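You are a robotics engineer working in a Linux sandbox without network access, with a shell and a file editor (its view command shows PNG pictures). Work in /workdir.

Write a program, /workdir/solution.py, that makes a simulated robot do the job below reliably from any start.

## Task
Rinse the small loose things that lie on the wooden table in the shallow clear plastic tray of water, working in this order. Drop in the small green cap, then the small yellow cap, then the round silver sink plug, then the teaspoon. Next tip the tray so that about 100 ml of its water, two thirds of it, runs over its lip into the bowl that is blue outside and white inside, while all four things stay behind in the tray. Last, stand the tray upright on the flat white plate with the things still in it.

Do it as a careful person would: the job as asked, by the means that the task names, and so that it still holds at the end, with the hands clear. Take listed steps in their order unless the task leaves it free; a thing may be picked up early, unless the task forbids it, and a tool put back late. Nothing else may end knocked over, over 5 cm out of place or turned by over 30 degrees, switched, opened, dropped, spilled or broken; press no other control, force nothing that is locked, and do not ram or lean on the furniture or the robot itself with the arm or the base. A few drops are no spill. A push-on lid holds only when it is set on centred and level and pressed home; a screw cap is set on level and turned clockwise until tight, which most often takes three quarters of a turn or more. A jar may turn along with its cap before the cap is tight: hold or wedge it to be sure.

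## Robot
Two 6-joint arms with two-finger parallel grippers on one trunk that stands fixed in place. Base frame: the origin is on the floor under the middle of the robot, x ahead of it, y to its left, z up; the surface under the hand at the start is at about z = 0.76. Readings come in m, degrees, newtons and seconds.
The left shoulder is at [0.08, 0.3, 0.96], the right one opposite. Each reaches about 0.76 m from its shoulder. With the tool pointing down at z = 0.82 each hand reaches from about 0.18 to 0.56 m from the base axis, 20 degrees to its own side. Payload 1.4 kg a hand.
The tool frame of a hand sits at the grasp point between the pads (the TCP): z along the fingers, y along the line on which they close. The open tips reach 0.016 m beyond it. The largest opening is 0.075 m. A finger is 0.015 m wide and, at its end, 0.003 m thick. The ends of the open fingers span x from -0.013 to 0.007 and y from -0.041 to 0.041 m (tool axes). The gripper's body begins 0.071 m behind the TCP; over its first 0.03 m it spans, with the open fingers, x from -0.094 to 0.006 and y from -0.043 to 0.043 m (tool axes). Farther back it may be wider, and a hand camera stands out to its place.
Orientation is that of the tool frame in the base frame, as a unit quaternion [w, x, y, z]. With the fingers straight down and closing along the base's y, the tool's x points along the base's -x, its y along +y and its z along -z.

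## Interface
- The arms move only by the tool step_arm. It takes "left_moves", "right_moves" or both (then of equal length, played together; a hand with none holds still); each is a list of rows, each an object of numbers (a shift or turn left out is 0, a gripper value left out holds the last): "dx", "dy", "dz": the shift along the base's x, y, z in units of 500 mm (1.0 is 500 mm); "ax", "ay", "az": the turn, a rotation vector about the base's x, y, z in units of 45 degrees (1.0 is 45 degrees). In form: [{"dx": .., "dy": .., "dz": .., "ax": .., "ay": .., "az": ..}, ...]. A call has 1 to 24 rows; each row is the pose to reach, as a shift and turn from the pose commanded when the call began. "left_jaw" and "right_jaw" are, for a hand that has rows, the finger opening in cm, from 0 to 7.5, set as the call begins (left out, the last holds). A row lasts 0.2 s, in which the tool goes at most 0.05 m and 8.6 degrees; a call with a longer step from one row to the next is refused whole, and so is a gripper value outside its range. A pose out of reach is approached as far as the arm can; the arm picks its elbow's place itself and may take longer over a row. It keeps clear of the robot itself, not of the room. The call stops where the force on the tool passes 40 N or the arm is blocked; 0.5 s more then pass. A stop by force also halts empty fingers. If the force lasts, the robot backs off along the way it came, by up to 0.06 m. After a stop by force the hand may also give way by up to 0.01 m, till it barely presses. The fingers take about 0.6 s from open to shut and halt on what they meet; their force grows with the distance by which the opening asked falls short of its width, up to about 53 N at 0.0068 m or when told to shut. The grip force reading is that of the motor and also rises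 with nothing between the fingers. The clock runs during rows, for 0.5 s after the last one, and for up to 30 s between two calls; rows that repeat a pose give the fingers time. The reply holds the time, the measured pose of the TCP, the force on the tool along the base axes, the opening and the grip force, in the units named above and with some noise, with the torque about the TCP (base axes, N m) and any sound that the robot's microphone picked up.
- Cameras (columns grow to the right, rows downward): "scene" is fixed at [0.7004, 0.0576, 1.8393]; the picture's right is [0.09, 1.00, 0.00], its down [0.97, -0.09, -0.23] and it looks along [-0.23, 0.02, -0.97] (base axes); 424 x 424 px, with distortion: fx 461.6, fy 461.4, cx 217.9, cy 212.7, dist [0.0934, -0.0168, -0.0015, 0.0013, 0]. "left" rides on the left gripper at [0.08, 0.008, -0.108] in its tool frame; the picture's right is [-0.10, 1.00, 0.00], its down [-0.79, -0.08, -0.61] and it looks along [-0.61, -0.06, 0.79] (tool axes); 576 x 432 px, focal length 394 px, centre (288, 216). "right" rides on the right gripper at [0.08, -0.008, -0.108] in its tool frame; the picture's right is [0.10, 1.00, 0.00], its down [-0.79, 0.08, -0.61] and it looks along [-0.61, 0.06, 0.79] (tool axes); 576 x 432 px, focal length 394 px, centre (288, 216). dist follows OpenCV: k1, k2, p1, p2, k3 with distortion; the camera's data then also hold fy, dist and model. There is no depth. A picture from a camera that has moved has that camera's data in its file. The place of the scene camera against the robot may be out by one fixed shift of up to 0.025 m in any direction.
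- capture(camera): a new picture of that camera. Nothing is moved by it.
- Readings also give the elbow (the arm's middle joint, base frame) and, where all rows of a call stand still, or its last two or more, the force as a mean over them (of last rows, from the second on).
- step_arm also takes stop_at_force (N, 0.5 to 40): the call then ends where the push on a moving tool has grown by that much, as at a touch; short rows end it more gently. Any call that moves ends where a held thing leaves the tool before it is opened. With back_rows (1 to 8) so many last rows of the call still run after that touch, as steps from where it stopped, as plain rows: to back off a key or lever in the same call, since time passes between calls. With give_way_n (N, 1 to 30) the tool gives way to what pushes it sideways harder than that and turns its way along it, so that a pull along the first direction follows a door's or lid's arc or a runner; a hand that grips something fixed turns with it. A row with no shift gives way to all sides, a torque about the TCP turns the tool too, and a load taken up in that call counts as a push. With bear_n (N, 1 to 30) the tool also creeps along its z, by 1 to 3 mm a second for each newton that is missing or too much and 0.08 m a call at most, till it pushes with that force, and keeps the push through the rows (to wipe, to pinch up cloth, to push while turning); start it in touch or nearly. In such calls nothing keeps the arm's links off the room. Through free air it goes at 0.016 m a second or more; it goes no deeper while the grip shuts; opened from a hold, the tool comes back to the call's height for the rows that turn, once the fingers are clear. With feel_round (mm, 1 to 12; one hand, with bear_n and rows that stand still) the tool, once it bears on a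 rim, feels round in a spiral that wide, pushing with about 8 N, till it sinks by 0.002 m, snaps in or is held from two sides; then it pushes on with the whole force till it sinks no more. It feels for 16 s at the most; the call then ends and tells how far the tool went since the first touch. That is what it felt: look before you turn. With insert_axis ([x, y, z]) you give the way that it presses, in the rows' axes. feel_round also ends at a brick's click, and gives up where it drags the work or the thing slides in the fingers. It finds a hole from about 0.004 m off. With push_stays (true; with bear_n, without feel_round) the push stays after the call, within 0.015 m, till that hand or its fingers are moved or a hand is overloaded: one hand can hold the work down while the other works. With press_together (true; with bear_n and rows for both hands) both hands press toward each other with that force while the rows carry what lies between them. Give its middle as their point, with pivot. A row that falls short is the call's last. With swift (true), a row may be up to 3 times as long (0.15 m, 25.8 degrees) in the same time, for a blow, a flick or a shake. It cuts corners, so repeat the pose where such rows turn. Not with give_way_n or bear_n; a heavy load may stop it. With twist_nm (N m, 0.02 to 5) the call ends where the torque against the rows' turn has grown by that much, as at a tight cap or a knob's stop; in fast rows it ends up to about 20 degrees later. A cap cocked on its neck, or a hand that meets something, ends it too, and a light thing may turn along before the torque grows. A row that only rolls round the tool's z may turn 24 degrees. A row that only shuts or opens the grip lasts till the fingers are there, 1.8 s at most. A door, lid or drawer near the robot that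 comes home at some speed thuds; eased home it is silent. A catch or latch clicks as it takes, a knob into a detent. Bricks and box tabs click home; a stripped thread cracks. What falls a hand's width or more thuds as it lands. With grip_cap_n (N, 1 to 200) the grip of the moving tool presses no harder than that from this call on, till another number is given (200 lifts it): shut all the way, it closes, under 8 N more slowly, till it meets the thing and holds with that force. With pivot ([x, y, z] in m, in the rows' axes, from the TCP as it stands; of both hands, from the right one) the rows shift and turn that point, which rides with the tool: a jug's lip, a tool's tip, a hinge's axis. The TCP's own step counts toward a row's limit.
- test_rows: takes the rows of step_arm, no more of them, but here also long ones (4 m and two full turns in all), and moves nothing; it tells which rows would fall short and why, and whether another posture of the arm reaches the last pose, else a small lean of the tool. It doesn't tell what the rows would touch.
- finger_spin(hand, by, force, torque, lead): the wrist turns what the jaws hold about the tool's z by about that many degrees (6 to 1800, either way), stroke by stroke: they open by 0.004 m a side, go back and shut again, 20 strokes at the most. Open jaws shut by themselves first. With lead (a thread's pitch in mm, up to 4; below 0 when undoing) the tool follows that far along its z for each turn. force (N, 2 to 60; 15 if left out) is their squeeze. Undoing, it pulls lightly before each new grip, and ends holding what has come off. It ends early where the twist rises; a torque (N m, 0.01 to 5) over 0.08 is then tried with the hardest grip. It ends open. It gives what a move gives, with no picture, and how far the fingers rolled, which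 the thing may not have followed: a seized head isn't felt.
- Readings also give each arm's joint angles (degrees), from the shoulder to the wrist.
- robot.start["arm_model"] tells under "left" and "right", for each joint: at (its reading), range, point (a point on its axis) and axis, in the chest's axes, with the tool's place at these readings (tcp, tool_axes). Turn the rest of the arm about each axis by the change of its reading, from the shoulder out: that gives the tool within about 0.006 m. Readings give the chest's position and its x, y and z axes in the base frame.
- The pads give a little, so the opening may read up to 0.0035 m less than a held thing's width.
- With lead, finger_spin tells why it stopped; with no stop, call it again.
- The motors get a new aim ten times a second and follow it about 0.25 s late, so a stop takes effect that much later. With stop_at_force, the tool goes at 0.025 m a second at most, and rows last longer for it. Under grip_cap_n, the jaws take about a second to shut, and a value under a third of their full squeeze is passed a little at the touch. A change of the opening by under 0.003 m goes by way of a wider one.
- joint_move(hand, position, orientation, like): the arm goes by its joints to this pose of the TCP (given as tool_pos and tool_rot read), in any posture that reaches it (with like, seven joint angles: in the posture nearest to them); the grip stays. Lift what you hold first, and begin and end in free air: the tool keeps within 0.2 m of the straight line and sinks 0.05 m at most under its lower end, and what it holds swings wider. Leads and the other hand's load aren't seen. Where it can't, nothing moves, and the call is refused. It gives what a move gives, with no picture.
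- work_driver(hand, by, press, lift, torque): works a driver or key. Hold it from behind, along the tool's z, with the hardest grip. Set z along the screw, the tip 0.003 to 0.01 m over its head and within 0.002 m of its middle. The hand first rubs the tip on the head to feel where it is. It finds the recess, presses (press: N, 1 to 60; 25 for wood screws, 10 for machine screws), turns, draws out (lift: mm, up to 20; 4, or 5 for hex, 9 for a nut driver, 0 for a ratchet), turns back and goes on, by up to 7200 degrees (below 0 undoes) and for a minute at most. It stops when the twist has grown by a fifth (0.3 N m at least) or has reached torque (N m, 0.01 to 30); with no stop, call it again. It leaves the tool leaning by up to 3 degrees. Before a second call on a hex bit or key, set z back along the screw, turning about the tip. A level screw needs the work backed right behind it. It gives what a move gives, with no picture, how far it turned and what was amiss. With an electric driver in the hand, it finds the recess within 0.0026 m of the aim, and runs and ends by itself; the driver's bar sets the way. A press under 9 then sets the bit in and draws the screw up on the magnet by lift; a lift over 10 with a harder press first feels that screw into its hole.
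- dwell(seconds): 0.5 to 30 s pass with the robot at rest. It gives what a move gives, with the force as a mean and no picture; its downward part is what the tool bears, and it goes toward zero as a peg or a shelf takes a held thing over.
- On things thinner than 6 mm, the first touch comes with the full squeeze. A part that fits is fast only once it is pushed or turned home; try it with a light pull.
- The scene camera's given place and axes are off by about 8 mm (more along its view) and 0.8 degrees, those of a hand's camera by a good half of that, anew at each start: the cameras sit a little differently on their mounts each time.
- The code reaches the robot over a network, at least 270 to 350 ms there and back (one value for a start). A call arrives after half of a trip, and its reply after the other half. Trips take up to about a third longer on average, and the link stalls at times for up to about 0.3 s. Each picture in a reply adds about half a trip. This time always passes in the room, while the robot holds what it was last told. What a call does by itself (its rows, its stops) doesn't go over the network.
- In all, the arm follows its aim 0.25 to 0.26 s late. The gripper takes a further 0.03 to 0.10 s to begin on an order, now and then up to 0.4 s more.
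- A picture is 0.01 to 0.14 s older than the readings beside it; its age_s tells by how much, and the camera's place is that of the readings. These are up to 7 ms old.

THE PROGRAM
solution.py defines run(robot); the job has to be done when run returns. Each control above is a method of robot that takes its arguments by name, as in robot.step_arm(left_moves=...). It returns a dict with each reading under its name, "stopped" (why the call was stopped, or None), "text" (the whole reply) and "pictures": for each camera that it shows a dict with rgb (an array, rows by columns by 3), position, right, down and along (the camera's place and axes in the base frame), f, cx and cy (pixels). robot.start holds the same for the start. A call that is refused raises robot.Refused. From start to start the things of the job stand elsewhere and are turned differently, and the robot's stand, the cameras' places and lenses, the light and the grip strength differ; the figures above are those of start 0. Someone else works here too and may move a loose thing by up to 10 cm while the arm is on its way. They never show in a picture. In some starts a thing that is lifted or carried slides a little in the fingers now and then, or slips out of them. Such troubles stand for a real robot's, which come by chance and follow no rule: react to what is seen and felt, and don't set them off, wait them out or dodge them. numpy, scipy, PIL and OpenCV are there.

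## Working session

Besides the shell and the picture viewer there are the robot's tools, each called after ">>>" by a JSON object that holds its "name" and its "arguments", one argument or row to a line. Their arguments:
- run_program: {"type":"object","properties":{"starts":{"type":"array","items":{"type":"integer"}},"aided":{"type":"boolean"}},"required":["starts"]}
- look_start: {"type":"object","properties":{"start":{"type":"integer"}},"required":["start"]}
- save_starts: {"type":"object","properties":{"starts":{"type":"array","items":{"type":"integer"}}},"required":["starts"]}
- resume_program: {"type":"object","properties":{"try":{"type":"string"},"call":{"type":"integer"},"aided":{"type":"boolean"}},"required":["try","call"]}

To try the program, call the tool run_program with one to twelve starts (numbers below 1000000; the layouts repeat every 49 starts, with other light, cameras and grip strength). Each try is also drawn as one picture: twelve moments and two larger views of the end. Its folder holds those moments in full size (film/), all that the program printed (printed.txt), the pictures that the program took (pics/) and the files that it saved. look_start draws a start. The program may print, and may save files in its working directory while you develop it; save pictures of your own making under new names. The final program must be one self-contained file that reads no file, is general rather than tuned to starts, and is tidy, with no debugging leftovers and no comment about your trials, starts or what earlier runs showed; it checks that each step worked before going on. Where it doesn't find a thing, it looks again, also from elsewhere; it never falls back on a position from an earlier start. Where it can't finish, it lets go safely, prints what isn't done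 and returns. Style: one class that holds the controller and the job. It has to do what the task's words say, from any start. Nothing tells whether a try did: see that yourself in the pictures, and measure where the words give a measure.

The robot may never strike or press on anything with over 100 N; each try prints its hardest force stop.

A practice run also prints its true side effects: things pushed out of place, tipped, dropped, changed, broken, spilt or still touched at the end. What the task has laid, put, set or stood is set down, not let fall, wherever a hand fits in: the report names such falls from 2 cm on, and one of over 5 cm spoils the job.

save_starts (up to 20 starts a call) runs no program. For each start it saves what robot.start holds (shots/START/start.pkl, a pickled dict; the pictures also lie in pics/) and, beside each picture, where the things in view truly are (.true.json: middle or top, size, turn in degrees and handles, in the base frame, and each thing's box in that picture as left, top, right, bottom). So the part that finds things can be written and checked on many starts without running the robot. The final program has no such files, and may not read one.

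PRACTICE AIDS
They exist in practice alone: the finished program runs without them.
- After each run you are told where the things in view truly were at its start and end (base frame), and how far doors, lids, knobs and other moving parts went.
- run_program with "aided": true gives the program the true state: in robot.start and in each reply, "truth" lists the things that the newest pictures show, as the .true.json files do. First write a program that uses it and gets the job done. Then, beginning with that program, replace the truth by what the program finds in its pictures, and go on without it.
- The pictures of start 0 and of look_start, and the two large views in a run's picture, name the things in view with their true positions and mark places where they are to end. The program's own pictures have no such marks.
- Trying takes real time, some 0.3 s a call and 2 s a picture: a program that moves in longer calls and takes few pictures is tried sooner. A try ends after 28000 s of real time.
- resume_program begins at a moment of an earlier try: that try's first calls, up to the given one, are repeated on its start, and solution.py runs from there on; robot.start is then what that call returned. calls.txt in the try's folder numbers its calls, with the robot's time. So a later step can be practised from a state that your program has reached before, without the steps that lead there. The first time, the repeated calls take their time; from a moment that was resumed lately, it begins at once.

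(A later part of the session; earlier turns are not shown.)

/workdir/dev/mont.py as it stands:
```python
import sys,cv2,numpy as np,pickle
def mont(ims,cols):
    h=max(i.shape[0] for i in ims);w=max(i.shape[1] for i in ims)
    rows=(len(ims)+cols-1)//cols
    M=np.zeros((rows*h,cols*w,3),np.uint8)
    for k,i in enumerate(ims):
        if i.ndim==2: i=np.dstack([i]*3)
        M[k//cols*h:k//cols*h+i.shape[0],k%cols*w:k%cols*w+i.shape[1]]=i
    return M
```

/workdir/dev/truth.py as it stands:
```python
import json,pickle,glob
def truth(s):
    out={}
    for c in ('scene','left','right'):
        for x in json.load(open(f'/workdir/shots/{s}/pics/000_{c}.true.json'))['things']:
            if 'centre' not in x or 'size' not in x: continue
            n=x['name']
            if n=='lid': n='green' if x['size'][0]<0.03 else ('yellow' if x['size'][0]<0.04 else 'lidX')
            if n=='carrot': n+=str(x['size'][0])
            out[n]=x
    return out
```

View /workdir/dev/m.png

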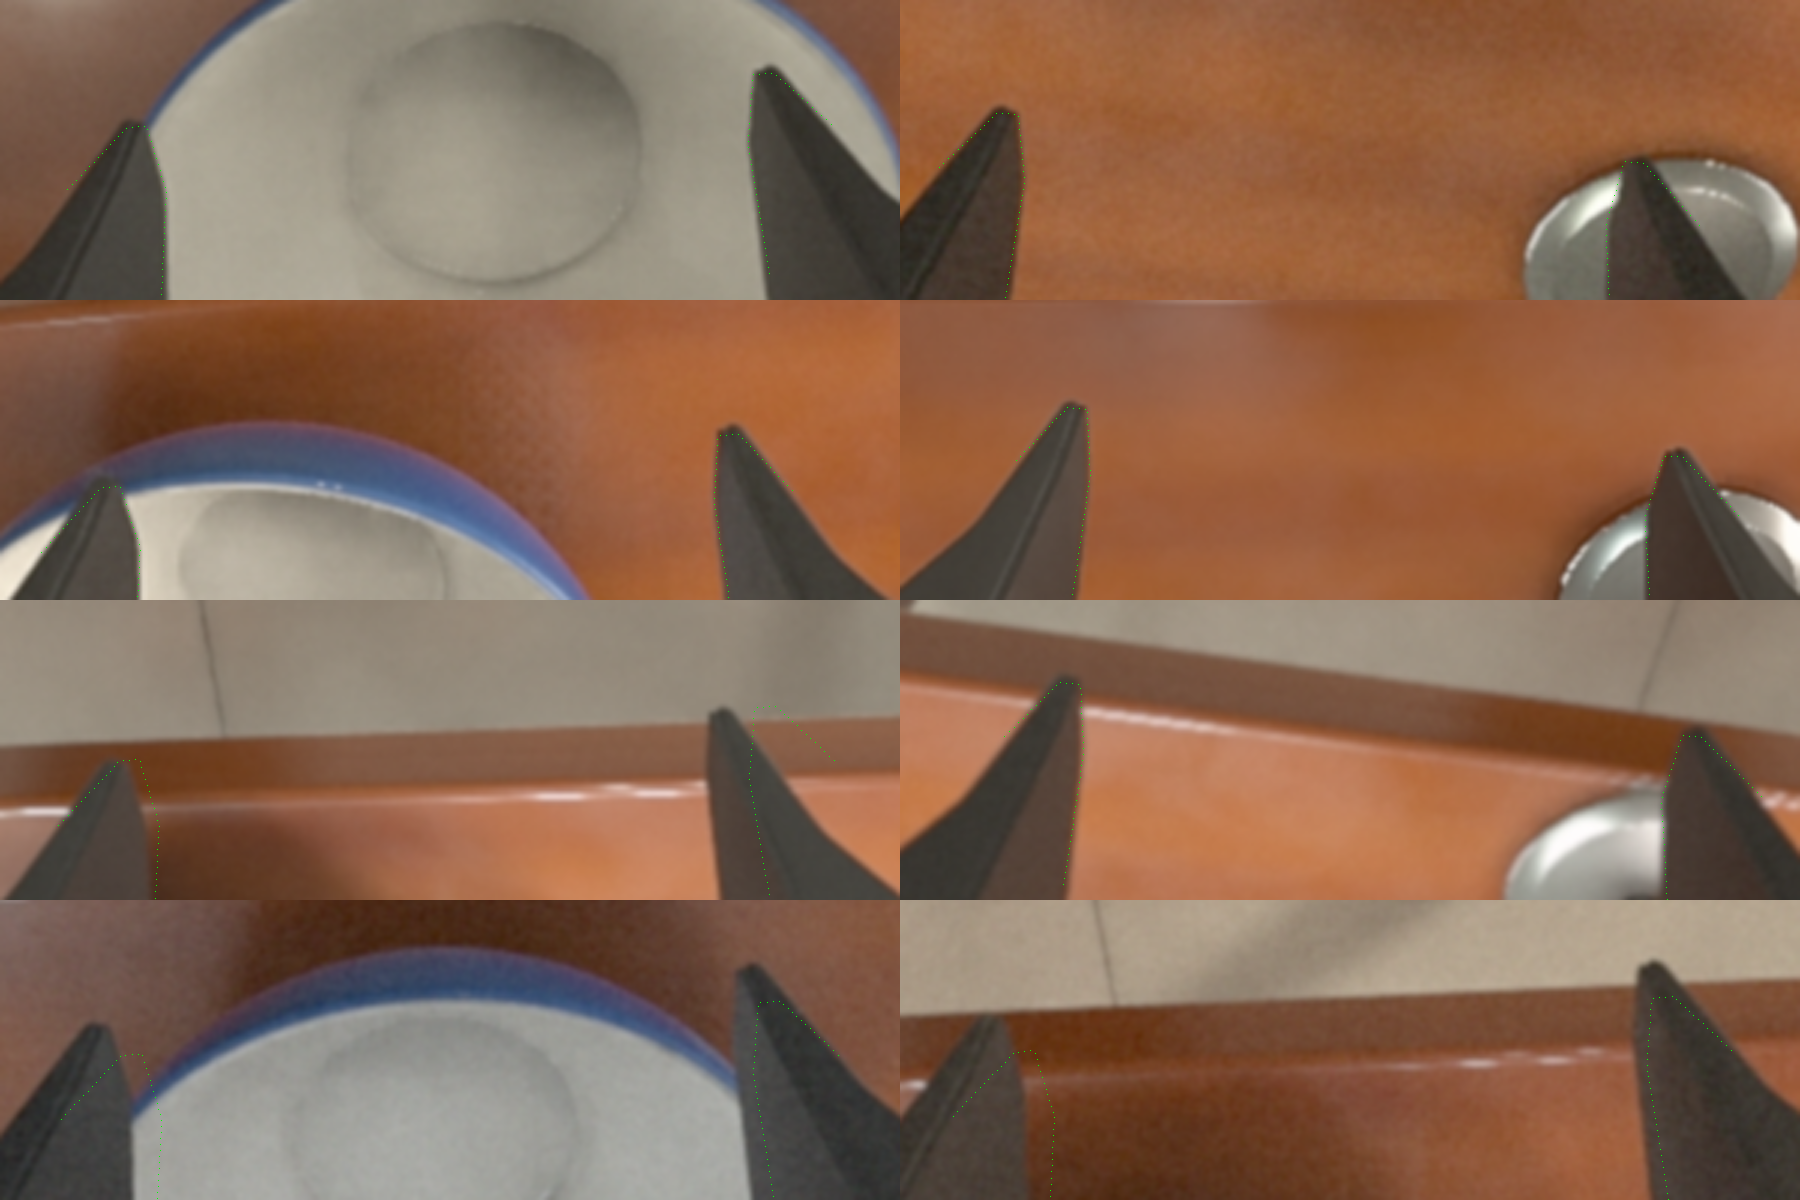

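```bash
cd /workdir; ls; ls dev src runs; wc -l src/*.py; cat src/a_head.py
```

```text
dev
pics
runs
shots
solution.py
src
start0
dev:
base.py
c2.py
cal.pkl
cal.py
cal2.py
calbase.py
camerr.py
dry.py
exp1.py
exp2.py
exp3.py
exp4.py
exp5.py
exp6.py
gripshape.py
kin.py
m.png
mont.py
off.py
ortho.py
sag.py
shape.py
show.py
t_ev.py
t_fing.py
t_search.py
t_track.py
tips.py
truth.py

runs:
003_start0
004_start0
004_start17
004_start30
004_start6
005_start6
006_start6
007_start6
008_start6
009_start6
010_start6

src:
a_head.py
b_see.py
  167 src/a_head.py
  287 src/b_see.py
  454 total
"""Rinse four small things in the tray, pour two thirds of its water into the bowl, stand it on the plate.

One Kalman filter holds the places of the things together with the errors of the arms and cameras,
and is fed with the outlines that the cameras see. Grasps and paths are chosen by trying many
poses against a model of the arm. Poses are 4 x 4 matrices; units are metres and degrees.
"""
from itertools import product, repeat
from types import SimpleNamespace

import cv2
import numpy as np
from scipy.spatial.transform import Rotation


def frame(position=(0, 0, 0), rotation=(0, 0, 0)):
    """Poses from positions and rotation vectors."""
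    position, rotation = np.broadcast_arrays(position, rotation)
    pose = np.tile(np.eye(4), position.shape[:-1] + (1, 1))
    matrices = Rotation.from_rotvec(np.radians(rotation.reshape(-1, 3))).as_matrix()
    pose[..., :3, :3] = matrices.reshape(position.shape + (3,))
    pose[..., :3, 3] = position
    return pose


def shift(x=0.0, y=0.0, z=0.0):
    return frame(position=np.stack(np.broadcast_arrays(x, y, z), -1))


def turn(x=0.0, y=0.0, z=0.0):
    return frame(rotation=np.stack(np.broadcast_arrays(x, y, z), -1))


def rotation_of(pose):
    vectors = Rotation.from_matrix(pose[..., :3, :3].reshape(-1, 3, 3)).as_rotvec()
    return np.degrees(vectors).reshape(pose.shape[:-2] + (3,))


def yaw_of(pose):
    return np.degrees(np.arctan2(pose[..., 1, 0], pose[..., 0, 0]))


def tilt_of(pose):
    return np.degrees(np.arccos(np.clip(pose[..., 2, 2], -1, 1)))


def moved(pose, points):
    return points @ np.swapaxes(pose[..., :3, :3], -1, -2) + pose[..., None, :3, 3]


def grid(*axes):
    """Every combination of the values, as one array for each axis."""
    return np.array(list(product(*axes)), float).T


def rounded(half_x, half_y, radius, z):
    """Points round a level rectangle with round corners."""
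    angle = np.radians(np.arange(2.5, 360, 5))
    c, s = np.cos(angle), np.sin(angle)
    return np.c_[(half_x - radius) * np.sign(c) + radius * c, (half_y - radius) * np.sign(s) + radius * s, 0 * c + z]


def ring(radius, z):
    return rounded(radius, radius, radius, z)


def sample(image, pixels):
    pixels = pixels.astype(np.float32)
    return cv2.remap(image, pixels[..., 0], pixels[..., 1], cv2.INTER_LINEAR)


inv, norm = np.linalg.inv, np.linalg.norm

TABLE = 0.76
GREEN, YELLOW, PLUG, SPOON = SMALL_THINGS = 'green cap', 'yellow cap', 'plug', 'teaspoon'
TRAY, BOWL, PLATE, FINGERS = 'tray', 'bowl', 'plate', 'fingers'
THINGS = YELLOW, GREEN, PLUG, BOWL, PLATE, TRAY, SPOON

# Convex parts whose outlines show in a picture, measured from the middle of each thing's foot.
SHAPE = {
    GREEN: [np.r_[ring(0.0127, 0), ring(0.0127, 0.0085), ring(0.0117, 0.0105)]],
    YELLOW: [np.r_[ring(0.0154, 0), ring(0.0154, 0.0107), ring(0.0144, 0.0127)]],
    PLUG: [np.r_[ring(0.0336, 0.0035), ring(0.0336, 0.0045)]],
    SPOON: [np.r_[grid([-0.07], [-0.0045, 0.0045], [0.003]).T, grid([-0.055], [-0.005, 0.005], [0.001]).T,
                  grid([0.026], [-0.002, 0.002], [0.0105, 0.0125]).T],
            moved(shift(0.0485, 0, 0.009) @ turn(y=9), np.r_[ring(0.0145, 0), ring(0.008, -0.0065)] * [1.48, 1, 1])],
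    TRAY: [np.r_[rounded(0.081, 0.045, 0.027, 0.06), rounded(0.072, 0.0315, 0.016, 0.0035)]],
    BOWL: [ring(0.0737, 0.0676)],
    PLATE: [ring(0.1, 0.019)],
}
# Mixes of red, green and blue in which a thing is brighter than the wood, or than glare on the wood.
METAL, DARKER = (-1.0, 0.5, 0.5), (0.0, 0.0, -0.6)
COLOUR = {
    GREEN: [(-1.0, 1.0, 0.0)], YELLOW: [(-0.3, 1.0, -0.7)], PLUG: [METAL, DARKER], SPOON: [METAL, DARKER],
    TRAY: [(-0.7, 0.1, 0.9), DARKER], BOWL: [(0.0, 1.0, 0.0)], PLATE: [(-0.3, 0.5, 0.5), DARKER],
    FINGERS: [(-0.6, -0.4, 0.0)],
}

SIDE = {'left': 1, 'right': -1}
SHOULDER = {hand: shift(0.06, 0.3 * side, 0.96) for hand, side in SIDE.items()}
UPPER_ARM, FOREARM, FOREARM_BEND, WRIST = 0.264, 0.25224, 13.76, 0.074
JOINT_LOW, JOINT_HIGH = np.array([[-75, -25, 27, -84, -84, -114], [75, 110, 150, 84, 84, 114]])
# A hand's pose is that of its fingertips, which lie here in the tool frame.
TIPS = shift(0.002, 0, 0.012)
WRIST_TO_TIPS = shift(0.044, 0, 0.1662) @ TIPS
# Sections of a finger from its tip up: z, farthest x, nearest x, thickness.
FINGER = np.array([[0.004, -0.007, 0.003, 0.0025], [-0.012, -0.016, 0.005, 0.0055], [-0.032, -0.031, 0.005, 0.009],
                   [-0.052, -0.052, 0.005, 0.018], [-0.078, -0.092, 0.005, 0.027]])
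OPEN = 0.075

# Usual size of the errors that the filter estimates.
SCENE_ERROR = [0.015, 0.015, 0.018, 0.6, 0.6, 0.6]
ARM_ERRORS = {
    'base': [0.009, 0.006, 0.006, 0.3, 0.7, 0.0], 'joints': [0.7, 0.7, 1.0, 3.0, 2.5, 3.0],
    'bend': [0.0, 0.6, 0.3, 0.3, 0.7, 0.5], 'play': [0.08, 0.1, 0.1, 0.2, 0.25, 0.35],
    'mount': [0.004, 0.004, 0.004, 0.5, 0.5, 0.6],
}
NEWLY_FOUND = [0.02, 0.02, 0, 0, 0, 6]
NUDGED = [0.003, 0.003, 0, 0, 0, 2]


def forward(hand, joints):
    """Pose of the fingertips at these joint angles."""
    q = np.moveaxis(joints, -1, 0)
    slopes = np.radians([q[1], q[1] + q[2] - FOREARM_BEND, q[1] + q[2] + q[3]])
    out, up = (np.tensordot([UPPER_ARM, FOREARM, WRIST], f(slopes), 1) for f in (np.sin, np.cos))
    wrist = SHOULDER[hand] @ turn(z=q[0]) @ shift(0.02 + out, 0, up) @ turn(y=q[1] + q[2] + q[3])
    return wrist @ turn(x=q[4]) @ turn(z=q[5]) @ WRIST_TO_TIPS


def inverse(hand, pose):
    """Joint angles for a pose of the fingertips; a pose too far away gives a straight elbow."""
    wrist = inv(SHOULDER[hand]) @ pose @ inv(WRIST_TO_TIPS)
    x, y, z = np.moveaxis(wrist[..., :3, 3], -1, 0)
    swing = np.arctan2(y, x)
    m = turn(z=-np.degrees(swing)) @ wrist
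    pitch = np.arctan2(m[..., 0, 2], m[..., 2, 2]) % (2 * np.pi)
    out, up = np.hypot(x, y) - 0.02 - WRIST * np.sin(pitch), z - WRIST * np.cos(pitch)
    elbow = np.arccos(np.clip((out ** 2 + up ** 2 - UPPER_ARM ** 2 - FOREARM ** 2) / (2 * UPPER_ARM * FOREARM), -1, 1))
    lift = np.arctan2(out, up) - np.arctan2(FOREARM * np.sin(elbow), UPPER_ARM + FOREARM * np.cos(elbow))
    elbow = elbow + np.radians(FOREARM_BEND)
    lean, roll = np.arcsin(np.clip(-m[..., 1, 2], -1, 1)), np.arctan2(m[..., 1, 0], m[..., 1, 1])
    return np.degrees(np.stack([swing, lift, elbow, pitch - lift - elbow, lean, roll], -1))


def finger(side, opening, sections):
    return np.array([[x, side * (opening / 2 + y), z] for z, far, near, thickness in sections
                     for x, y in ((far, 0), (far, thickness / 2), (near, thickness), (near, 0))])


class Rinser:
    """Controller and job."""

    def __init__(self, robot):
        self.robot = robot
        self.reading = robot.start
        self.command = {hand: self.read_pose(hand) for hand in SIDE}
        self.mount = {hand: inv(self.read_pose(hand)) @ self.given_camera(robot.start['pictures'][hand])
                      for hand in SIDE}
        self.place = {}
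        self.holder = {}
        self.in_tray = []
        errors = {'scene': SCENE_ERROR, **{name: NEWLY_FOUND for name in THINGS},
                  **{(hand, part): size for hand in SIDE for part, size in ARM_ERRORS.items()}}
        self.slot = {key: np.arange(6 * i, 6 * i + 6) for i, key in enumerate(errors)}
        self.state = np.zeros(6 * len(errors))
        self.spread = np.diag(np.concatenate(list(errors.values())) ** 2)
```

```bash
cd /workdir; cat src/b_see.py
```

```text
    # ------------------------------------------------------------------ what is where

    def read_pose(self, hand):
        w, *xyz = self.reading[hand + '_tool_rot']
        rotation = np.degrees(Rotation.from_quat([*xyz, w]).as_rotvec())
        return frame(self.reading[hand + '_tool_pos'], rotation) @ TIPS

    def opening(self, hand):
        return self.reading[hand + '_opening']

    def error(self, key, state):
        values = state[..., self.slot[key]]
        return frame(values[..., :3], values[..., 3:])

    def joint_error(self, hand, joints, state):
        fixed, play, bend = (state[..., self.slot[hand, part]] for part in ('joints', 'play', 'bend'))
        return fixed + play + bend * np.sin(np.radians(joints))

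    def base_error(self, hand, state):
        return SHOULDER[hand] @ self.error((hand, 'base'), state) @ inv(SHOULDER[hand])

    def hand_pose(self, hand, state=None):
        """Where the fingertips truly are."""
        state = self.state if state is None else state
        joints = inverse(hand, self.read_pose(hand))
        return self.base_error(hand, state) @ forward(hand, joints + self.joint_error(hand, joints, state))

    def joints_for(self, hand, pose):
        """The joint readings at which the fingertips truly have this pose."""
        joints = inverse(hand, inv(self.base_error(hand, self.state)) @ pose)
        return joints - self.joint_error(hand, joints, self.state)

    def pose(self, name, state=None):
        state = self.state if state is None else state
        pose = self.place[name] @ self.error(name, state)
        return self.hand_pose(self.holder[name], state) @ pose if name in self.holder else pose

    def forget(self, key, size):
        slot = self.slot[key]
        self.state[slot] = self.spread[slot] = self.spread[:, slot] = 0
        self.doubt(key, size)

    def doubt(self, key, size):
        self.spread[self.slot[key], self.slot[key]] += np.square(size)

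    def put(self, name, pose, size, hand=None):
        """Note that a thing is now at about this pose, lying free or in a hand."""
        self.holder.pop(name, None)
        self.place[name] = inv(self.hand_pose(hand)) @ pose if hand else pose
        if hand:
            self.holder[name] = hand
        self.forget(name, size)

    # ------------------------------------------------------------------ seeing

    @staticmethod
    def given_camera(picture):
        axes = Rotation.from_matrix(np.c_[picture['right'], picture['down'], picture['along']])
        return frame(picture['position'], np.degrees(axes.as_rotvec()))

    def camera_pose(self, view, state):
        if view.camera == 'scene':
            return view.given @ self.error('scene', state)
        return self.hand_pose(view.camera, state) @ self.mount[view.camera] @ self.error((view.camera, 'mount'), state)

    def pixels(self, view, points, state=None):
        seen = moved(inv(self.camera_pose(view, self.state if state is None else state)), points)
        x, y = np.moveaxis(seen[..., :2] / np.maximum(seen[..., 2:], 0.01), -1, 0)
        k1, k2, p1, p2, k3 = view.distortion
        r2 = np.minimum(x * x + y * y, 1)
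        gain = 1 + r2 * (k1 + r2 * (k2 + r2 * k3)) + 2 * (p1 * y + p2 * x)
        return np.stack([x * gain + p2 * r2, y * gain + p1 * r2], -1) * view.focal + view.centre

    def capture(self, camera):
        """A new picture, with a mask of what the arms leave free."""
        picture = self.robot.capture(camera=camera)['pictures'][camera]
        view = SimpleNamespace(
            camera=camera, given=self.given_camera(picture), distortion=picture.get('dist', np.zeros(5)),
            focal=np.array([picture['f'], picture.get('fy', picture['f'])]),
            centre=np.array([picture['cx'], picture['cy']]) - 0.5,
            rgb=cv2.GaussianBlur(np.asarray(picture['rgb'], np.float32), (0, 0), 0.7))
        view.free = np.pad(np.ones(np.subtract(view.rgb.shape[:2], 6), np.float32), 3)
        eye = inv(self.camera_pose(view, self.state))
        for hand in SIDE:
            tips = self.hand_pose(hand)
            if hand == camera:
                self.forget((hand, 'play'), ARM_ERRORS['play'])
                parts = [finger(side, self.opening(hand), FINGER[i:i + 2]) for side in (1, -1) for i in range(4)]
                for part in parts + [grid([-0.096, 0.005], [-0.06, 0.06], [-0.082]).T]:
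                    hull = cv2.convexHull(self.pixels(view, moved(tips, part)).astype(np.int32))
                    cv2.fillConvexPoly(view.free, hull, 0)
                    cv2.polylines(view.free, [hull], True, 0, 8)
                continue
            centres, radii = self.arm_balls(hand, tips, self.opening(hand))
            for pixel, depth, radius in zip(self.pixels(view, centres), moved(eye, centres)[:, 2], radii):
                if depth > 0.08:
                    size = int((radius + 0.008) * view.focal[0] / depth)
                    cv2.circle(view.free, (int(pixel[0]), int(pixel[1])), size, 0, -1)
        return view

    @staticmethod
    def outline(parts, project, count=80):
        """Points of a thing that lie on its outline in a projection, and the outline's outward normals."""
        points, normals = [], []
        for part in parts:
            pixels = project(part)
            corners = cv2.convexHull(pixels.astype(np.float32), returnPoints=False)[:, 0]
            corners = np.r_[corners, corners[0]]
            sides = np.diff(pixels[corners], axis=0)
            run = np.r_[0, np.cumsum(norm(sides, axis=1))]
            at = np.arange(0.5, run[-1], max(1.5, run[-1] / count))
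            points.append(np.stack([np.interp(at, run, values) for values in part[corners].T], -1))
            along = sides[np.searchsorted(run, at) - 1]
            normals.append(along[:, ::-1] * [1, -1] / norm(along, axis=1)[:, None])
        return np.concatenate(points), np.concatenate(normals)

    def expect(self, view, name, state):
        """A thing's outline in pixels, its normals, and how each pixel moves with the state."""
        states = state + 1e-4 * np.eye(len(state) + 1, len(state), -1)
        if name == FINGERS:
            poses = self.hand_pose(view.camera, states)
            parts = [finger(side, self.opening(view.camera), FINGER[:2]) for side in (1, -1)]
        else:
            poses, parts = self.pose(name, states), SHAPE[name]
        points, normals = self.outline(parts, lambda part: self.pixels(view, moved(poses[0], part), state))
        if name == FINGERS:
            true_edge = points[:, 2] > FINGER[1, 0] + 1e-4
            points, normals = points[true_edge], normals[true_edge]
        pixels = self.pixels(view, moved(poses, points), states)
        return pixels[0], normals, np.moveaxis(pixels[1:] - pixels[0], 0, -1) / 1e-4

    def track(self, view, name):
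        """Match a thing's outline near where it is expected, and learn from it.

        Gives the share of the visible outline that matched: 0 if it isn't there, None if it is out of sight.
        """
        def edge(at, step):
            change = sample(view.rgb, at - step) - sample(view.rgb, at + step)
            return (change @ np.float32(COLOUR[name]).T).max(-1)

        free = np.ones_like(view.free) if name == FINGERS else view.free
        pixels, normals, slopes = self.expect(view, name, self.state)
        sizes, axes = np.linalg.eigh(self.spread)
        root = axes * np.sqrt(np.maximum(sizes, 0))
        modes = root @ np.linalg.svd(slopes.reshape(-1, len(root)) @ root, full_matrices=False)[2][:6].T
        doubt = norm(slopes @ modes) / np.sqrt(len(pixels))
        least = np.interp(doubt, [6, 15], [0.25, 0.55])
        if sample(free, pixels[None]).mean() < least + 0.1:
            return None

        # Try many states within the uncertainty, closing in on the one whose outline fits best.
        draws, best = np.random.default_rng(0).standard_normal((3000, 6)), np.zeros(6)
        for scale, count in ((1.5, 3000), (0.5, 800), (0.17, 400), (0.06, 200)):
            trials = best + scale * draws[:count]
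            at = pixels + np.moveaxis(slopes @ modes @ trials.T, -1, 0)
            strength = np.clip(edge(at, normals * np.clip(0.15 * scale * doubt, 1.5, 4)) / 25, -0.5, 1)
            shown = sample(free, at)
            scores = (strength * shown).sum(1) / np.maximum(shown.sum(1), 1.6 * least * len(pixels))
            best = trials[(scores - 0.005 * (trials ** 2).sum(1)).argmax()]

        # Then pull each point to the edge next to it, in ever narrower bands.
        state = self.state + modes @ best
        for band in (4, 3, 2, 2):
            pixels, normals, slopes = self.expect(view, name, state)
            steps = np.arange(-band, band + 0.1, 0.125)
            across = pixels[:, None] + normals[:, None] * steps[:, None]
            strength = edge(across, normals[:, None])
            gaps = steps[strength.argmax(1)]
            shown = sample(free, across).min(1) > 0.99
            found = shown & (strength.max(1) > 8) & (abs(gaps) < band)
            if found.sum() < max((least + 0.2) * shown.sum(), least * len(pixels)):
                return 0.0
            gaps, normals = gaps[found], normals[found]
            rows = np.einsum('ni,nij->nj', normals, slopes[found])
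            noise = np.diag(0.5 + band / 4 + 8 * (gaps / band) ** 2) + 0.12 + 0.08 * normals @ normals.T
            weights = inv(rows @ self.spread @ rows.T + noise * (4 if name in (SPOON, TRAY) else 1))
            pull = rows.T @ weights @ (gaps + rows @ (state - self.state))
            state = self.state + self.spread @ pull
        if pull @ self.spread @ pull > 25:
            return 0.0
        spread = self.spread - self.spread @ rows.T @ weights @ rows @ self.spread
        self.state, self.spread = state, (spread + spread.T) / 2
        return found.sum() / shown.sum()

    def observe(self, view, names):
        """Track things in one view, dropping a match that spoils the others. Gives each one's result."""
        before, tries = (self.state, self.spread), []
        for left_out in (None, *names):
            if left_out and not tries[0][0][left_out]:
                continue
            self.state, self.spread = before
            matches = {name: None if name == left_out else self.track(view, name) for name in names}
            matches = {name: match or self.track(view, name) for name, match in matches.items()}
            tries.append((matches, self.state, self.spread))
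            if 0 not in matches.values():
                break
        matches, self.state, self.spread = max(tries, key=lambda attempt: sum(filter(None, attempt[0].values())))
        return matches

    @staticmethod
    def evidence(name, plan, directions):
        """Maps of a top view: edges facing each direction, what looks like the thing, and bare table."""
        red, green, blue = np.moveaxis(plan, -1, 0)
        wood = cv2.erode(np.uint8((red > 1.5 * green) & (green > blue) & (red > 60)), np.ones((7, 7)))
        table, wood_red = np.zeros_like(wood), 255
        if wood.any():
            cv2.fillConvexPoly(table, cv2.convexHull(cv2.findNonZero(wood)), 1)
            wood_red = np.median(red[wood > 0])
        stands_out = norm(plan - cv2.medianBlur(np.uint8(plan), 17), axis=-1)
        warm = blue > 2 * green - red - 12
        bare = table * (((red > 1.35 * green) | (red > wood_red)) & warm)
        if name == GREEN:
            like = (green > 1.1 * red) & (green > 1.05 * blue) & (green > 0.35 * wood_red)
        elif name == YELLOW:
            like = (blue < 0.7 * green) & (green > 0.6 * red) & (red > 0.9 * wood_red)
        elif name == SPOON:
            like, bare = (stands_out > 12) & (red < 1.8 * green), bare * (stands_out < 0.2 * red)
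        else:
            like = (plan.min(2) > 0.5 * plan.max(2)) & (green > 0.3 * wood_red) & (warm | (name != TRAY))

        edges = np.zeros((len(directions),) + red.shape, np.float32)
        for mix in COLOUR[name]:
            bright = plan @ np.float32(mix)
            slope, broad = (np.stack(np.gradient(image)) for image in (bright, cv2.GaussianBlur(bright, (0, 0), 3)))
            heading = slope / (norm(slope, axis=0) + 1e-3)
            crisp = np.clip(((slope - broad) * heading).sum(0) / 2.5 - 0.3, 0, 1)
            edges = np.maximum(edges, crisp * (8 * np.tensordot(-directions, heading, 1) - 7))
        slack = np.ones((2, 2) if name in SMALL_THINGS else (3, 3))
        return [cv2.blur(cv2.dilate(layer, slack), (2, 2), anchor=(0, 0)) for layer in edges], like * cv2.dilate(table, np.ones((21, 21))), bare

    def search(self, view, name):
        """Best match for a thing anywhere within the arms' reach: a score of up to one, and its pose."""
        step, corner, border = 0.002, np.array([0.16, -0.64]), 60
        everything = np.concatenate(SHAPE[name])
        cells = np.moveaxis(np.mgrid[:425, :670], 0, -1) * step + corner
        pixels = self.pixels(view, np.insert(cells, 2, TABLE + everything[abs(everything[:, 1]).argmax(), 2], -1))
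        directions = np.float32(turn(z=np.arange(0, 360, 15))[:, :2, 0])
        free = sample(view.free, pixels)
        edges, like, bare = (free * layer for layer in self.evidence(name, sample(view.rgb, pixels), directions))
        cells = cells[border:-border, border:-border]
        distance = np.minimum(*(norm(cells - base[:2, 3], axis=-1) for base in SHOULDER.values()))
        allowed = np.float32(np.clip(((0.95 if name == PLATE else 0.84) - distance) / 0.16, 0, 1))
        for other in set(self.place) - {name, SPOON, *self.holder}:
            local = (cells - self.pose(other)[:2, 3]) @ self.pose(other)[:2, :2]
            allowed *= norm(local / SHAPE[other][0][:, :2].max(0), axis=-1) > 1.1

        def mean_at(layers, spots):
            (rows, columns), spots = allowed.shape, np.round(spots / step).astype(int) + border
            return sum(layer[i:i + rows, j:j + columns] for layer, (i, j) in zip(layers, spots)) / len(spots)

        points, normals = self.outline(SHAPE[name], lambda part: part[:, :2] / step, 40)
        best = 0.0, None
        for yaw in {TRAY: range(0, 180, 4), SPOON: range(0, 360, 3)}.get(name, [0]):
            flat = turn(z=yaw)[:2, :2].T
            spots, out = points[:, :2] @ flat, normals @ flat
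            on_edge, outside = [], []
            for quarter in turn(z=yaw + np.arange(45, 360, 90))[:, :2, 0]:
                part = out @ quarter > 0.7
                on_edge.append(mean_at([edges[k] for k in (out[part] @ directions.T).argmax(1)], spots[part]))
                outside.append(mean_at(repeat(bare), (spots + out * 0.014)[part][::2]))
            on_edge, outside = (0.7 * np.mean(maps, 0) + 0.3 * np.min(maps, 0) for maps in (on_edge, outside))
            inside = mean_at(repeat(like), (spots - out * (0.003 if name == SPOON else 0.009))[::3])
            outside += 0.15 if name in SMALL_THINGS else 0.45
            scores = allowed * on_edge * np.minimum(inside + 0.15, 1) * np.minimum(outside, 1)
            cell = np.unravel_index(scores.argmax(), scores.shape)
            if scores[cell] > best[0]:
                best = scores[cell], shift(*cells[cell], TABLE) @ turn(z=yaw)
            self.dbg = np.maximum(self.dbg, scores) if yaw else scores
        return best

    @staticmethod
    def arm_balls(hand, pose, opening):
        """Balls that together fill the hand, its camera and the forearm: centres and radii."""
        balls = []
        for z in (0.003, -0.003, -0.01, -0.018, -0.027, -0.038, -0.052, -0.07):
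            far, near, thickness = (np.interp(-z, -FINGER[:, 0], column) for column in FINGER.T[1:])
            r = thickness / 2
            balls += [(x, side * (opening / 2 + r), z, r) for x in np.linspace(far + r, near - r, 3) for side in (1, -1)]
        balls += [(x, y, -0.095, 0.018) for x in (-0.08, -0.046, -0.012) for y in (-0.04, -0.013, 0.013, 0.04)]
        balls += [(-0.046, 0, z, 0.038) for z in (-0.135, -0.16, -0.19)]
        balls += [(x, 0, -0.134, 0.01) for x in (0.01, 0.03, 0.05, 0.07)] + [(0.087, 0.008 * SIDE[hand], -0.134, 0.02)]
        balls = np.array(balls)
        q = np.moveaxis(inverse(hand, pose), -1, 0)
        elbow = SHOULDER[hand] @ turn(z=q[0]) @ shift(0.02) @ turn(y=q[1]) @ shift(z=UPPER_ARM) @ turn(y=q[2])
        forearm = moved(elbow, grid([-0.06], [0], np.linspace(0.03, 0.245, 6)).T)
        return np.concatenate([moved(pose, balls[:, :3]), forearm], -2), np.r_[balls[:, 3], [0.04] * 6]
```

```bash
cd /workdir; cat dev/off.py; echo ------; cat dev/exp6.py; echo -----; cat dev/calbase.py | head -150
```

```text
import sys,pickle,glob,json,time; sys.path.insert(0,'/workdir/dev')
import numpy as np
from mont import mont
from truth import truth
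exec(''.join(open(f).read() for f in sorted(glob.glob('/workdir/src/[a-z]_*.py'))))
np.set_printoptions(linewidth=200,suppress=True,precision=2)
TN={GREEN:'green',YELLOW:'yellow',PLUG:'plug',SPOON:'teaspoon',TRAY:'food box',BOWL:'cereal bowl',PLATE:'side plate'}
class Still:
    def __init__(s,start): s.start=s.now=start
    def capture(s,camera): return s.now
def draw(r,view,names,ok={}):
    im=view.rgb[...,::-1].astype(np.uint8).copy(); im[view.free<0.5]=im[view.free<0.5]//2+np.uint8([60,0,0])
    for n in names:
        if n==FINGERS: pose=r.hand_pose(view.camera); parts=[finger(s,r.opening(view.camera),FINGER[:2]) for s in(1,-1)]
        else: pose=r.pose(n); parts=SHAPE[n]
        for u in r.pixels(view,moved(pose,r.outline(parts,lambda p:r.pixels(view,moved(pose,p)))[0]))[::2]:
            if abs(u).max()<2000: cv2.circle(im,(int(round(u[0])),int(round(u[1]))),0,(0,255,0) if ok.get(n) else (255,0,255),-1)
    return im
------
def run(robot):
    b = B2(robot); h = 'left'; TIP = np.array([0.002, 0, 0.012]); up = np.array([0, 0, 1.]); ALL = ('food box', 'plug'); t0 = time.time()
    try:
        b.go('right', [0.42, -0.15, 0.92], aim(20, 25), jaw=0.075)
        b.go('right', [0.36, -0.18, 0.95], aim(55, 20))
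        tray = np.array([0.534, 0.010, 0.76]); ty = -12
        bowl = np.array([0.476, 0.233])
        G = ry(-14)@aim(-90, 28); g = np.array([-0.072, 0.0, 0.038])
        S = [np.zeros(3), np.eye(3), False]
        def hold(p, R, **kw):
            pr, Rr = toread(h, p+R@g-R@G@TIP, R@G)
            b.move(h, pr+S[0], S[1]@Rr, quiet=True, **kw); b.say(h, 'hold %d'%(time.time()-t0), pr, Rr)
            if S[2]: S[:2] = b.cmd[h][0]-b.pose(h)[0], b.cmd[h][1]@b.pose(h)[1].T
            b.tell(*ALL)
        R = rz(ty)
        hold(tray+0.07*up, R, jaw=0.028); b.cap(h)
        hold(tray, R, step=0.01, fix=2); b.cap(h)
        b.jaw(h, 0.012, n=3); b.jaw(h, 0.0, grip_cap_n=200); b.cap(h)
        S[2] = True; hold(tray+0.04*up, R, step=0.005); hold(tray+0.04*up, R, step=0.005, turn=1.5); b.cap(h)
        hold(tray+[0, 0, 0.095], R, step=0.01)
        yaw = 75; lip = np.array([0.081, 0, 0.061])
        def at(a, z):
            R = rz(yaw)@ry(a); return np.array([*bowl[:2], z])+rz(yaw)@[0.0, 0, 0]-R@lip, R
        hold(np.array([0.49, 0.08, 0.855]), rz(30), step=0.015, turn=4)
        hold(*at(0, 0.916), step=0.015, turn=4); b.cap(h)
        for a, z in ((15, 0.90), (30, 0.885), (40, 0.88), (48, 0.878), (54, 0.878)):
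            hold(*at(a, z), step=0.01, turn=0.8 if a > 30 else 2, hold=8 if a > 30 else 1)
            if a > 29: b.cap(h); b.cap('right')
        b.cap('scene')
        hold(*at(30, 0.895), step=0.01, turn=2); hold(*at(0, 0.92), step=0.01, turn=3)
        hold(np.array([0.55, 0.1, 0.855]), rz(40), step=0.015, turn=4); b.cap('scene'); b.cap(h)
    finally:
        b.save()
-----
import sys
CAL6 = {'right': ([-0.2,-0.2,0.7,-1.9,0.1,-1.3], [-3,3.1,2.4,0,-0.9]), 'left': ([0.3,-0.3,1.0,-3.6,-0.1,-0.8], [-11.2,-1.2,4.7,-0.2,-1.1])}
def toread(h, p, R):
    dq, a = CAL6[h]; B = rv([a[3], a[4], 0])
    q = ik(h, SH[h]+B.T@(np.array(p)-np.array(a[:3])/1000-SH[h]), B.T@R)
    return fk(h, q-dq-[0, 0.5, 0.3, 0.15, 0, 0])
def totrue(h, p, R):
    dq, a = CAL6[h]; B = rv([a[3], a[4], 0])
    p, R = fk(h, ik(h, p, R)+dq+[0, 0.5, 0.3, 0.15, 0, 0])
    return SH[h]+B@(p-SH[h])+np.array(a[:3])/1000, B@R
class B2(Base):
    def __init__(s, robot):
        sys.stdout = open('out.txt', 'w', buffering=1); Base.__init__(s, robot)
    def go(s, h, p, R, tip=(0, 0, 0), **kw): return s.move(h, *toread(h, np.array(p)-R@tip, R), **kw)
    def jaw(s, h, w, n=5, **kw):
        s.play(h, [s.cmd[h]]*n, w, **kw); s.say(h, 'jaw')
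```

```bash
cd /workdir; cat dev/exp4.py; echo ------; cat dev/exp5.py; echo; cat /tmp/t.py; python3 /tmp/t.py | head -60
```

```text
def run(robot):
    b = B2(robot); h = 'right'; TIP = (0.002, 0, 0.012); up = np.array([0, 0, 1.])
    try:
        T = {k: np.array(v['centre']) for k, v in b.truth.items()}
        b.go(h, (0.42, -0.2, 1.05), aim(15, 35))
        b.go(h, (0.56, -0.02, 1.28), aim(32, 90), jaw=0.03); b.cap('scene')
        b.go(h, (0.56, -0.02, 1.32), aim(32, 90, 90)); b.cap('scene')
        b.go(h, (0.42, -0.2, 1.05), aim(15, 35))
        b.go('left', [0.50, 0.17, 0.93], aim(-80, 15))
        for n, du, z, tilt, zd, t2 in (('green', 0.035, 0.768, 30, 0.788, 38), ('yellow', 0.005, 0.768, 30, 0.788, 35), ('plug', -0.03, 0.779, 32, 0.80, 32)):
            p = np.array([*T[n][:2], z]); R = aim(radial(h, p), tilt)
            b.go(h, p+0.1*up, R, TIP, jaw=0.055); b.go(h, p+0.03*up, R, TIP)
            b.go(h, p, R, TIP, step=0.01, fix=1)
            b.jaw(h, 0.0, grip_cap_n=20); b.tell(n)
            b.go(h, p+0.1*up, R, TIP, step=0.02); b.tell(n)
            tray = np.array(b.truth['food box']['centre']); ty = b.truth['food box']['yaw']; u = rz(ty)[:, 0]
            p = np.array([*(tray+u*du)[:2], zd]); R = aim(ty+8, t2)
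            b.go(h, p+0.06*up, R, TIP, fix=1); b.tell(n)
            b.go(h, p, R, TIP, step=0.01); b.cap('left'); b.tell(n, 'food box')
            b.jaw(h, b.last[h+'_opening']+0.008); b.tell(n)
            b.go(h, p+0.07*up, R, TIP, step=0.02); b.tell(n, 'food box')
        n = 'teaspoon'; sp = b.truth[n]
        p = np.array(sp['handles'][0]); p[2] = 0.771; p[1] -= 0.012
        R = ry(-20)@aim(90, 32)
        b.go(h, [0.54, -0.1, 0.88], aim(50, 33), TIP, jaw=0.03)
        b.go(h, p+0.05*up, R, TIP, fix=1)
        b.go(h, p, R, TIP, step=0.01, fix=2)
        b.jaw(h, 0.0, grip_cap_n=30); b.tell(n)
        b.go(h, p+0.06*up, R, TIP, step=0.02); b.tell(n)
        b.go(h, [0.54, -0.1, 0.88], aim(50, 33), TIP)
        tray = np.array(b.truth['food box']['centre']); ty = b.truth['food box']['yaw']
        p = np.array([*tray[:2], 0.808])+0.007*u; R = rz(ty)@rx(15)@aim(0, 35)
        b.go(h, p+0.05*up, R, TIP, fix=1); b.tell(n)
        b.go(h, p, R, TIP, step=0.01); b.cap('left'); b.tell(n, 'food box')
        b.jaw(h, 0.02); b.tell(n)
        b.go(h, p+0.06*up, R, TIP, step=0.02); b.tell('green', 'yellow', 'plug', n, 'food box'); b.cap('left')
        b.go(h, [0.35, -0.25, 0.92], aim(0, 10), jaw=0.075); b.cap('scene')
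    finally:
        b.save()
------
def run(robot):
    b = B2(robot); h = 'left'; TIP = np.array([0.002, 0, 0.012]); up = np.array([0, 0, 1.]); ALL = ('food box', 'plug', 'teaspoon')
    try:
        tray = np.array([*b.truth['food box']['centre'][:2], 0.76]); ty = b.truth['food box']['yaw']
        bowl = np.array(b.truth['cereal bowl']['centre'])
        b.go('right', [0.45, -0.16, 1.0], aim(80, 15))
        G = rx(-6)@aim(0, 38); g = np.array([0.0, 0.037, 0.036])
        S = [np.zeros(3), np.eye(3), False]
        def hold(p, R, **kw):
            pr, Rr = toread(h, p+R@g-R@G@TIP, R@G)
            b.move(h, pr+S[0], S[1]@Rr, quiet=True, **kw); b.say(h, 'hold', pr, Rr)
            if S[2]: S[:2] = b.cmd[h][0]-b.pose(h)[0], b.cmd[h][1]@b.pose(h)[1].T
        R = rz(ty)
        hold(tray+0.07*up, R, jaw=0.028, fix=1); b.cap(h)
        hold(tray, R, step=0.01, fix=2); b.cap(h)
        b.jaw(h, 0.012, n=3); b.jaw(h, 0.0, grip_cap_n=200); b.cap(h)
        S[2] = True; hold(tray+0.04*up, R, step=0.005); b.tell(*ALL)
        hold(tray+[-0.03, 0.01, 0.085], R, step=0.01); b.tell(*ALL); b.cap(h)
        yaw = 80; lip = np.array([0.081, 0, 0.061])
        def at(a, z):
            R = rz(yaw)@ry(a); return np.array([*bowl[:2], z])+rz(yaw)@[0.01, 0, 0]-R@lip, R
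        hold(np.array([0.46, 0.07, 0.845]), rz(30), step=0.015, turn=4)
        hold(*at(0, 0.906), step=0.015, turn=4); b.tell(*ALL); b.cap(h)
        for a, z in ((15, 0.895), (28, 0.885), (34, 0.88), (40, 0.878), (45, 0.876), (50, 0.875), (54, 0.875), (58, 0.875), (62, 0.875)):
            hold(*at(a, z), step=0.01, turn=0.8 if a > 30 else 2, hold=8); b.tell(*ALL)
            if a > 30: b.cap(h); b.cap('right')
        b.cap('scene')
        hold(*at(40, 0.885), step=0.01, turn=2); hold(*at(20, 0.895), step=0.01, turn=2); hold(*at(0, 0.91), step=0.01, turn=2); b.tell(*ALL)
        hold(np.array([0.46, 0.07, 0.845]), rz(30), step=0.015, turn=4); b.cap('scene'); b.cap(h)
    finally:
        b.save()

import sys; sys.path.insert(0,'/workdir/dev')
from truth import *
import numpy as np
for s in range(49,55):
    T=truth(s); o='%2d'%s
    for n in('green','plug','teaspoon','food box','cereal bowl','side plate'):
        if n not in T: o+=' | '+n+' ?'; continue
        c=T[n]['centre']; o+=' | %.2f %5.2f'%tuple(c[:2])+(' %4d'%T[n]['yaw'] if n in('teaspoon','food box') else '')+(' rR %.2f'%np.hypot(c[0]-.06,c[1]+.3) if n in('teaspoon','food box') else '')+(' rL %.2f'%np.hypot(c[0]-.06,c[1]-.3) if n in('side plate','food box') else '')
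    print(o)
49 | 0.57 -0.01 | 0.49 -0.20 | 0.61 -0.13  -96 rR 0.57 | 0.53  0.11  -22 rR 0.62 rL 0.50 | 0.46  0.30 | 0.68  0.33 rL 0.62
50 | 0.62 -0.06 | 0.51 -0.21 | 0.59 -0.25   90 rR 0.53 | 0.57  0.05  161 rR 0.62 rL 0.57 | 0.50  0.26 | 0.73  0.28 rL 0.67
51 | 0.67 -0.11 | 0.51 -0.21 | 0.67 -0.27  -35 rR 0.61 | 0.53  0.03   10 rR 0.58 rL 0.55 | 0.56  0.22 | 0.78  0.23 rL 0.72
52 | 0.62 -0.11 | 0.53 -0.34 | 0.62 -0.28   78 rR 0.56 | 0.52  0.08  -97 rR 0.60 rL 0.51 | 0.49  0.29 | 0.73  0.23 rL 0.67
53 | 0.62 -0.06 | 0.49 -0.28 | 0.64 -0.17  -88 rR 0.60 | 0.50  0.11 -107 rR 0.60 rL 0.48 | 0.48  0.34 | 0.73  0.28 rL 0.67
54 | 0.62 -0.16 | 0.50 -0.31 | 0.65 -0.33  107 rR 0.59 | 0.51 -0.02   99 rR 0.53 rL 0.55 | 0.53  0.26 | 0.73  0.18 rL 0.68
```

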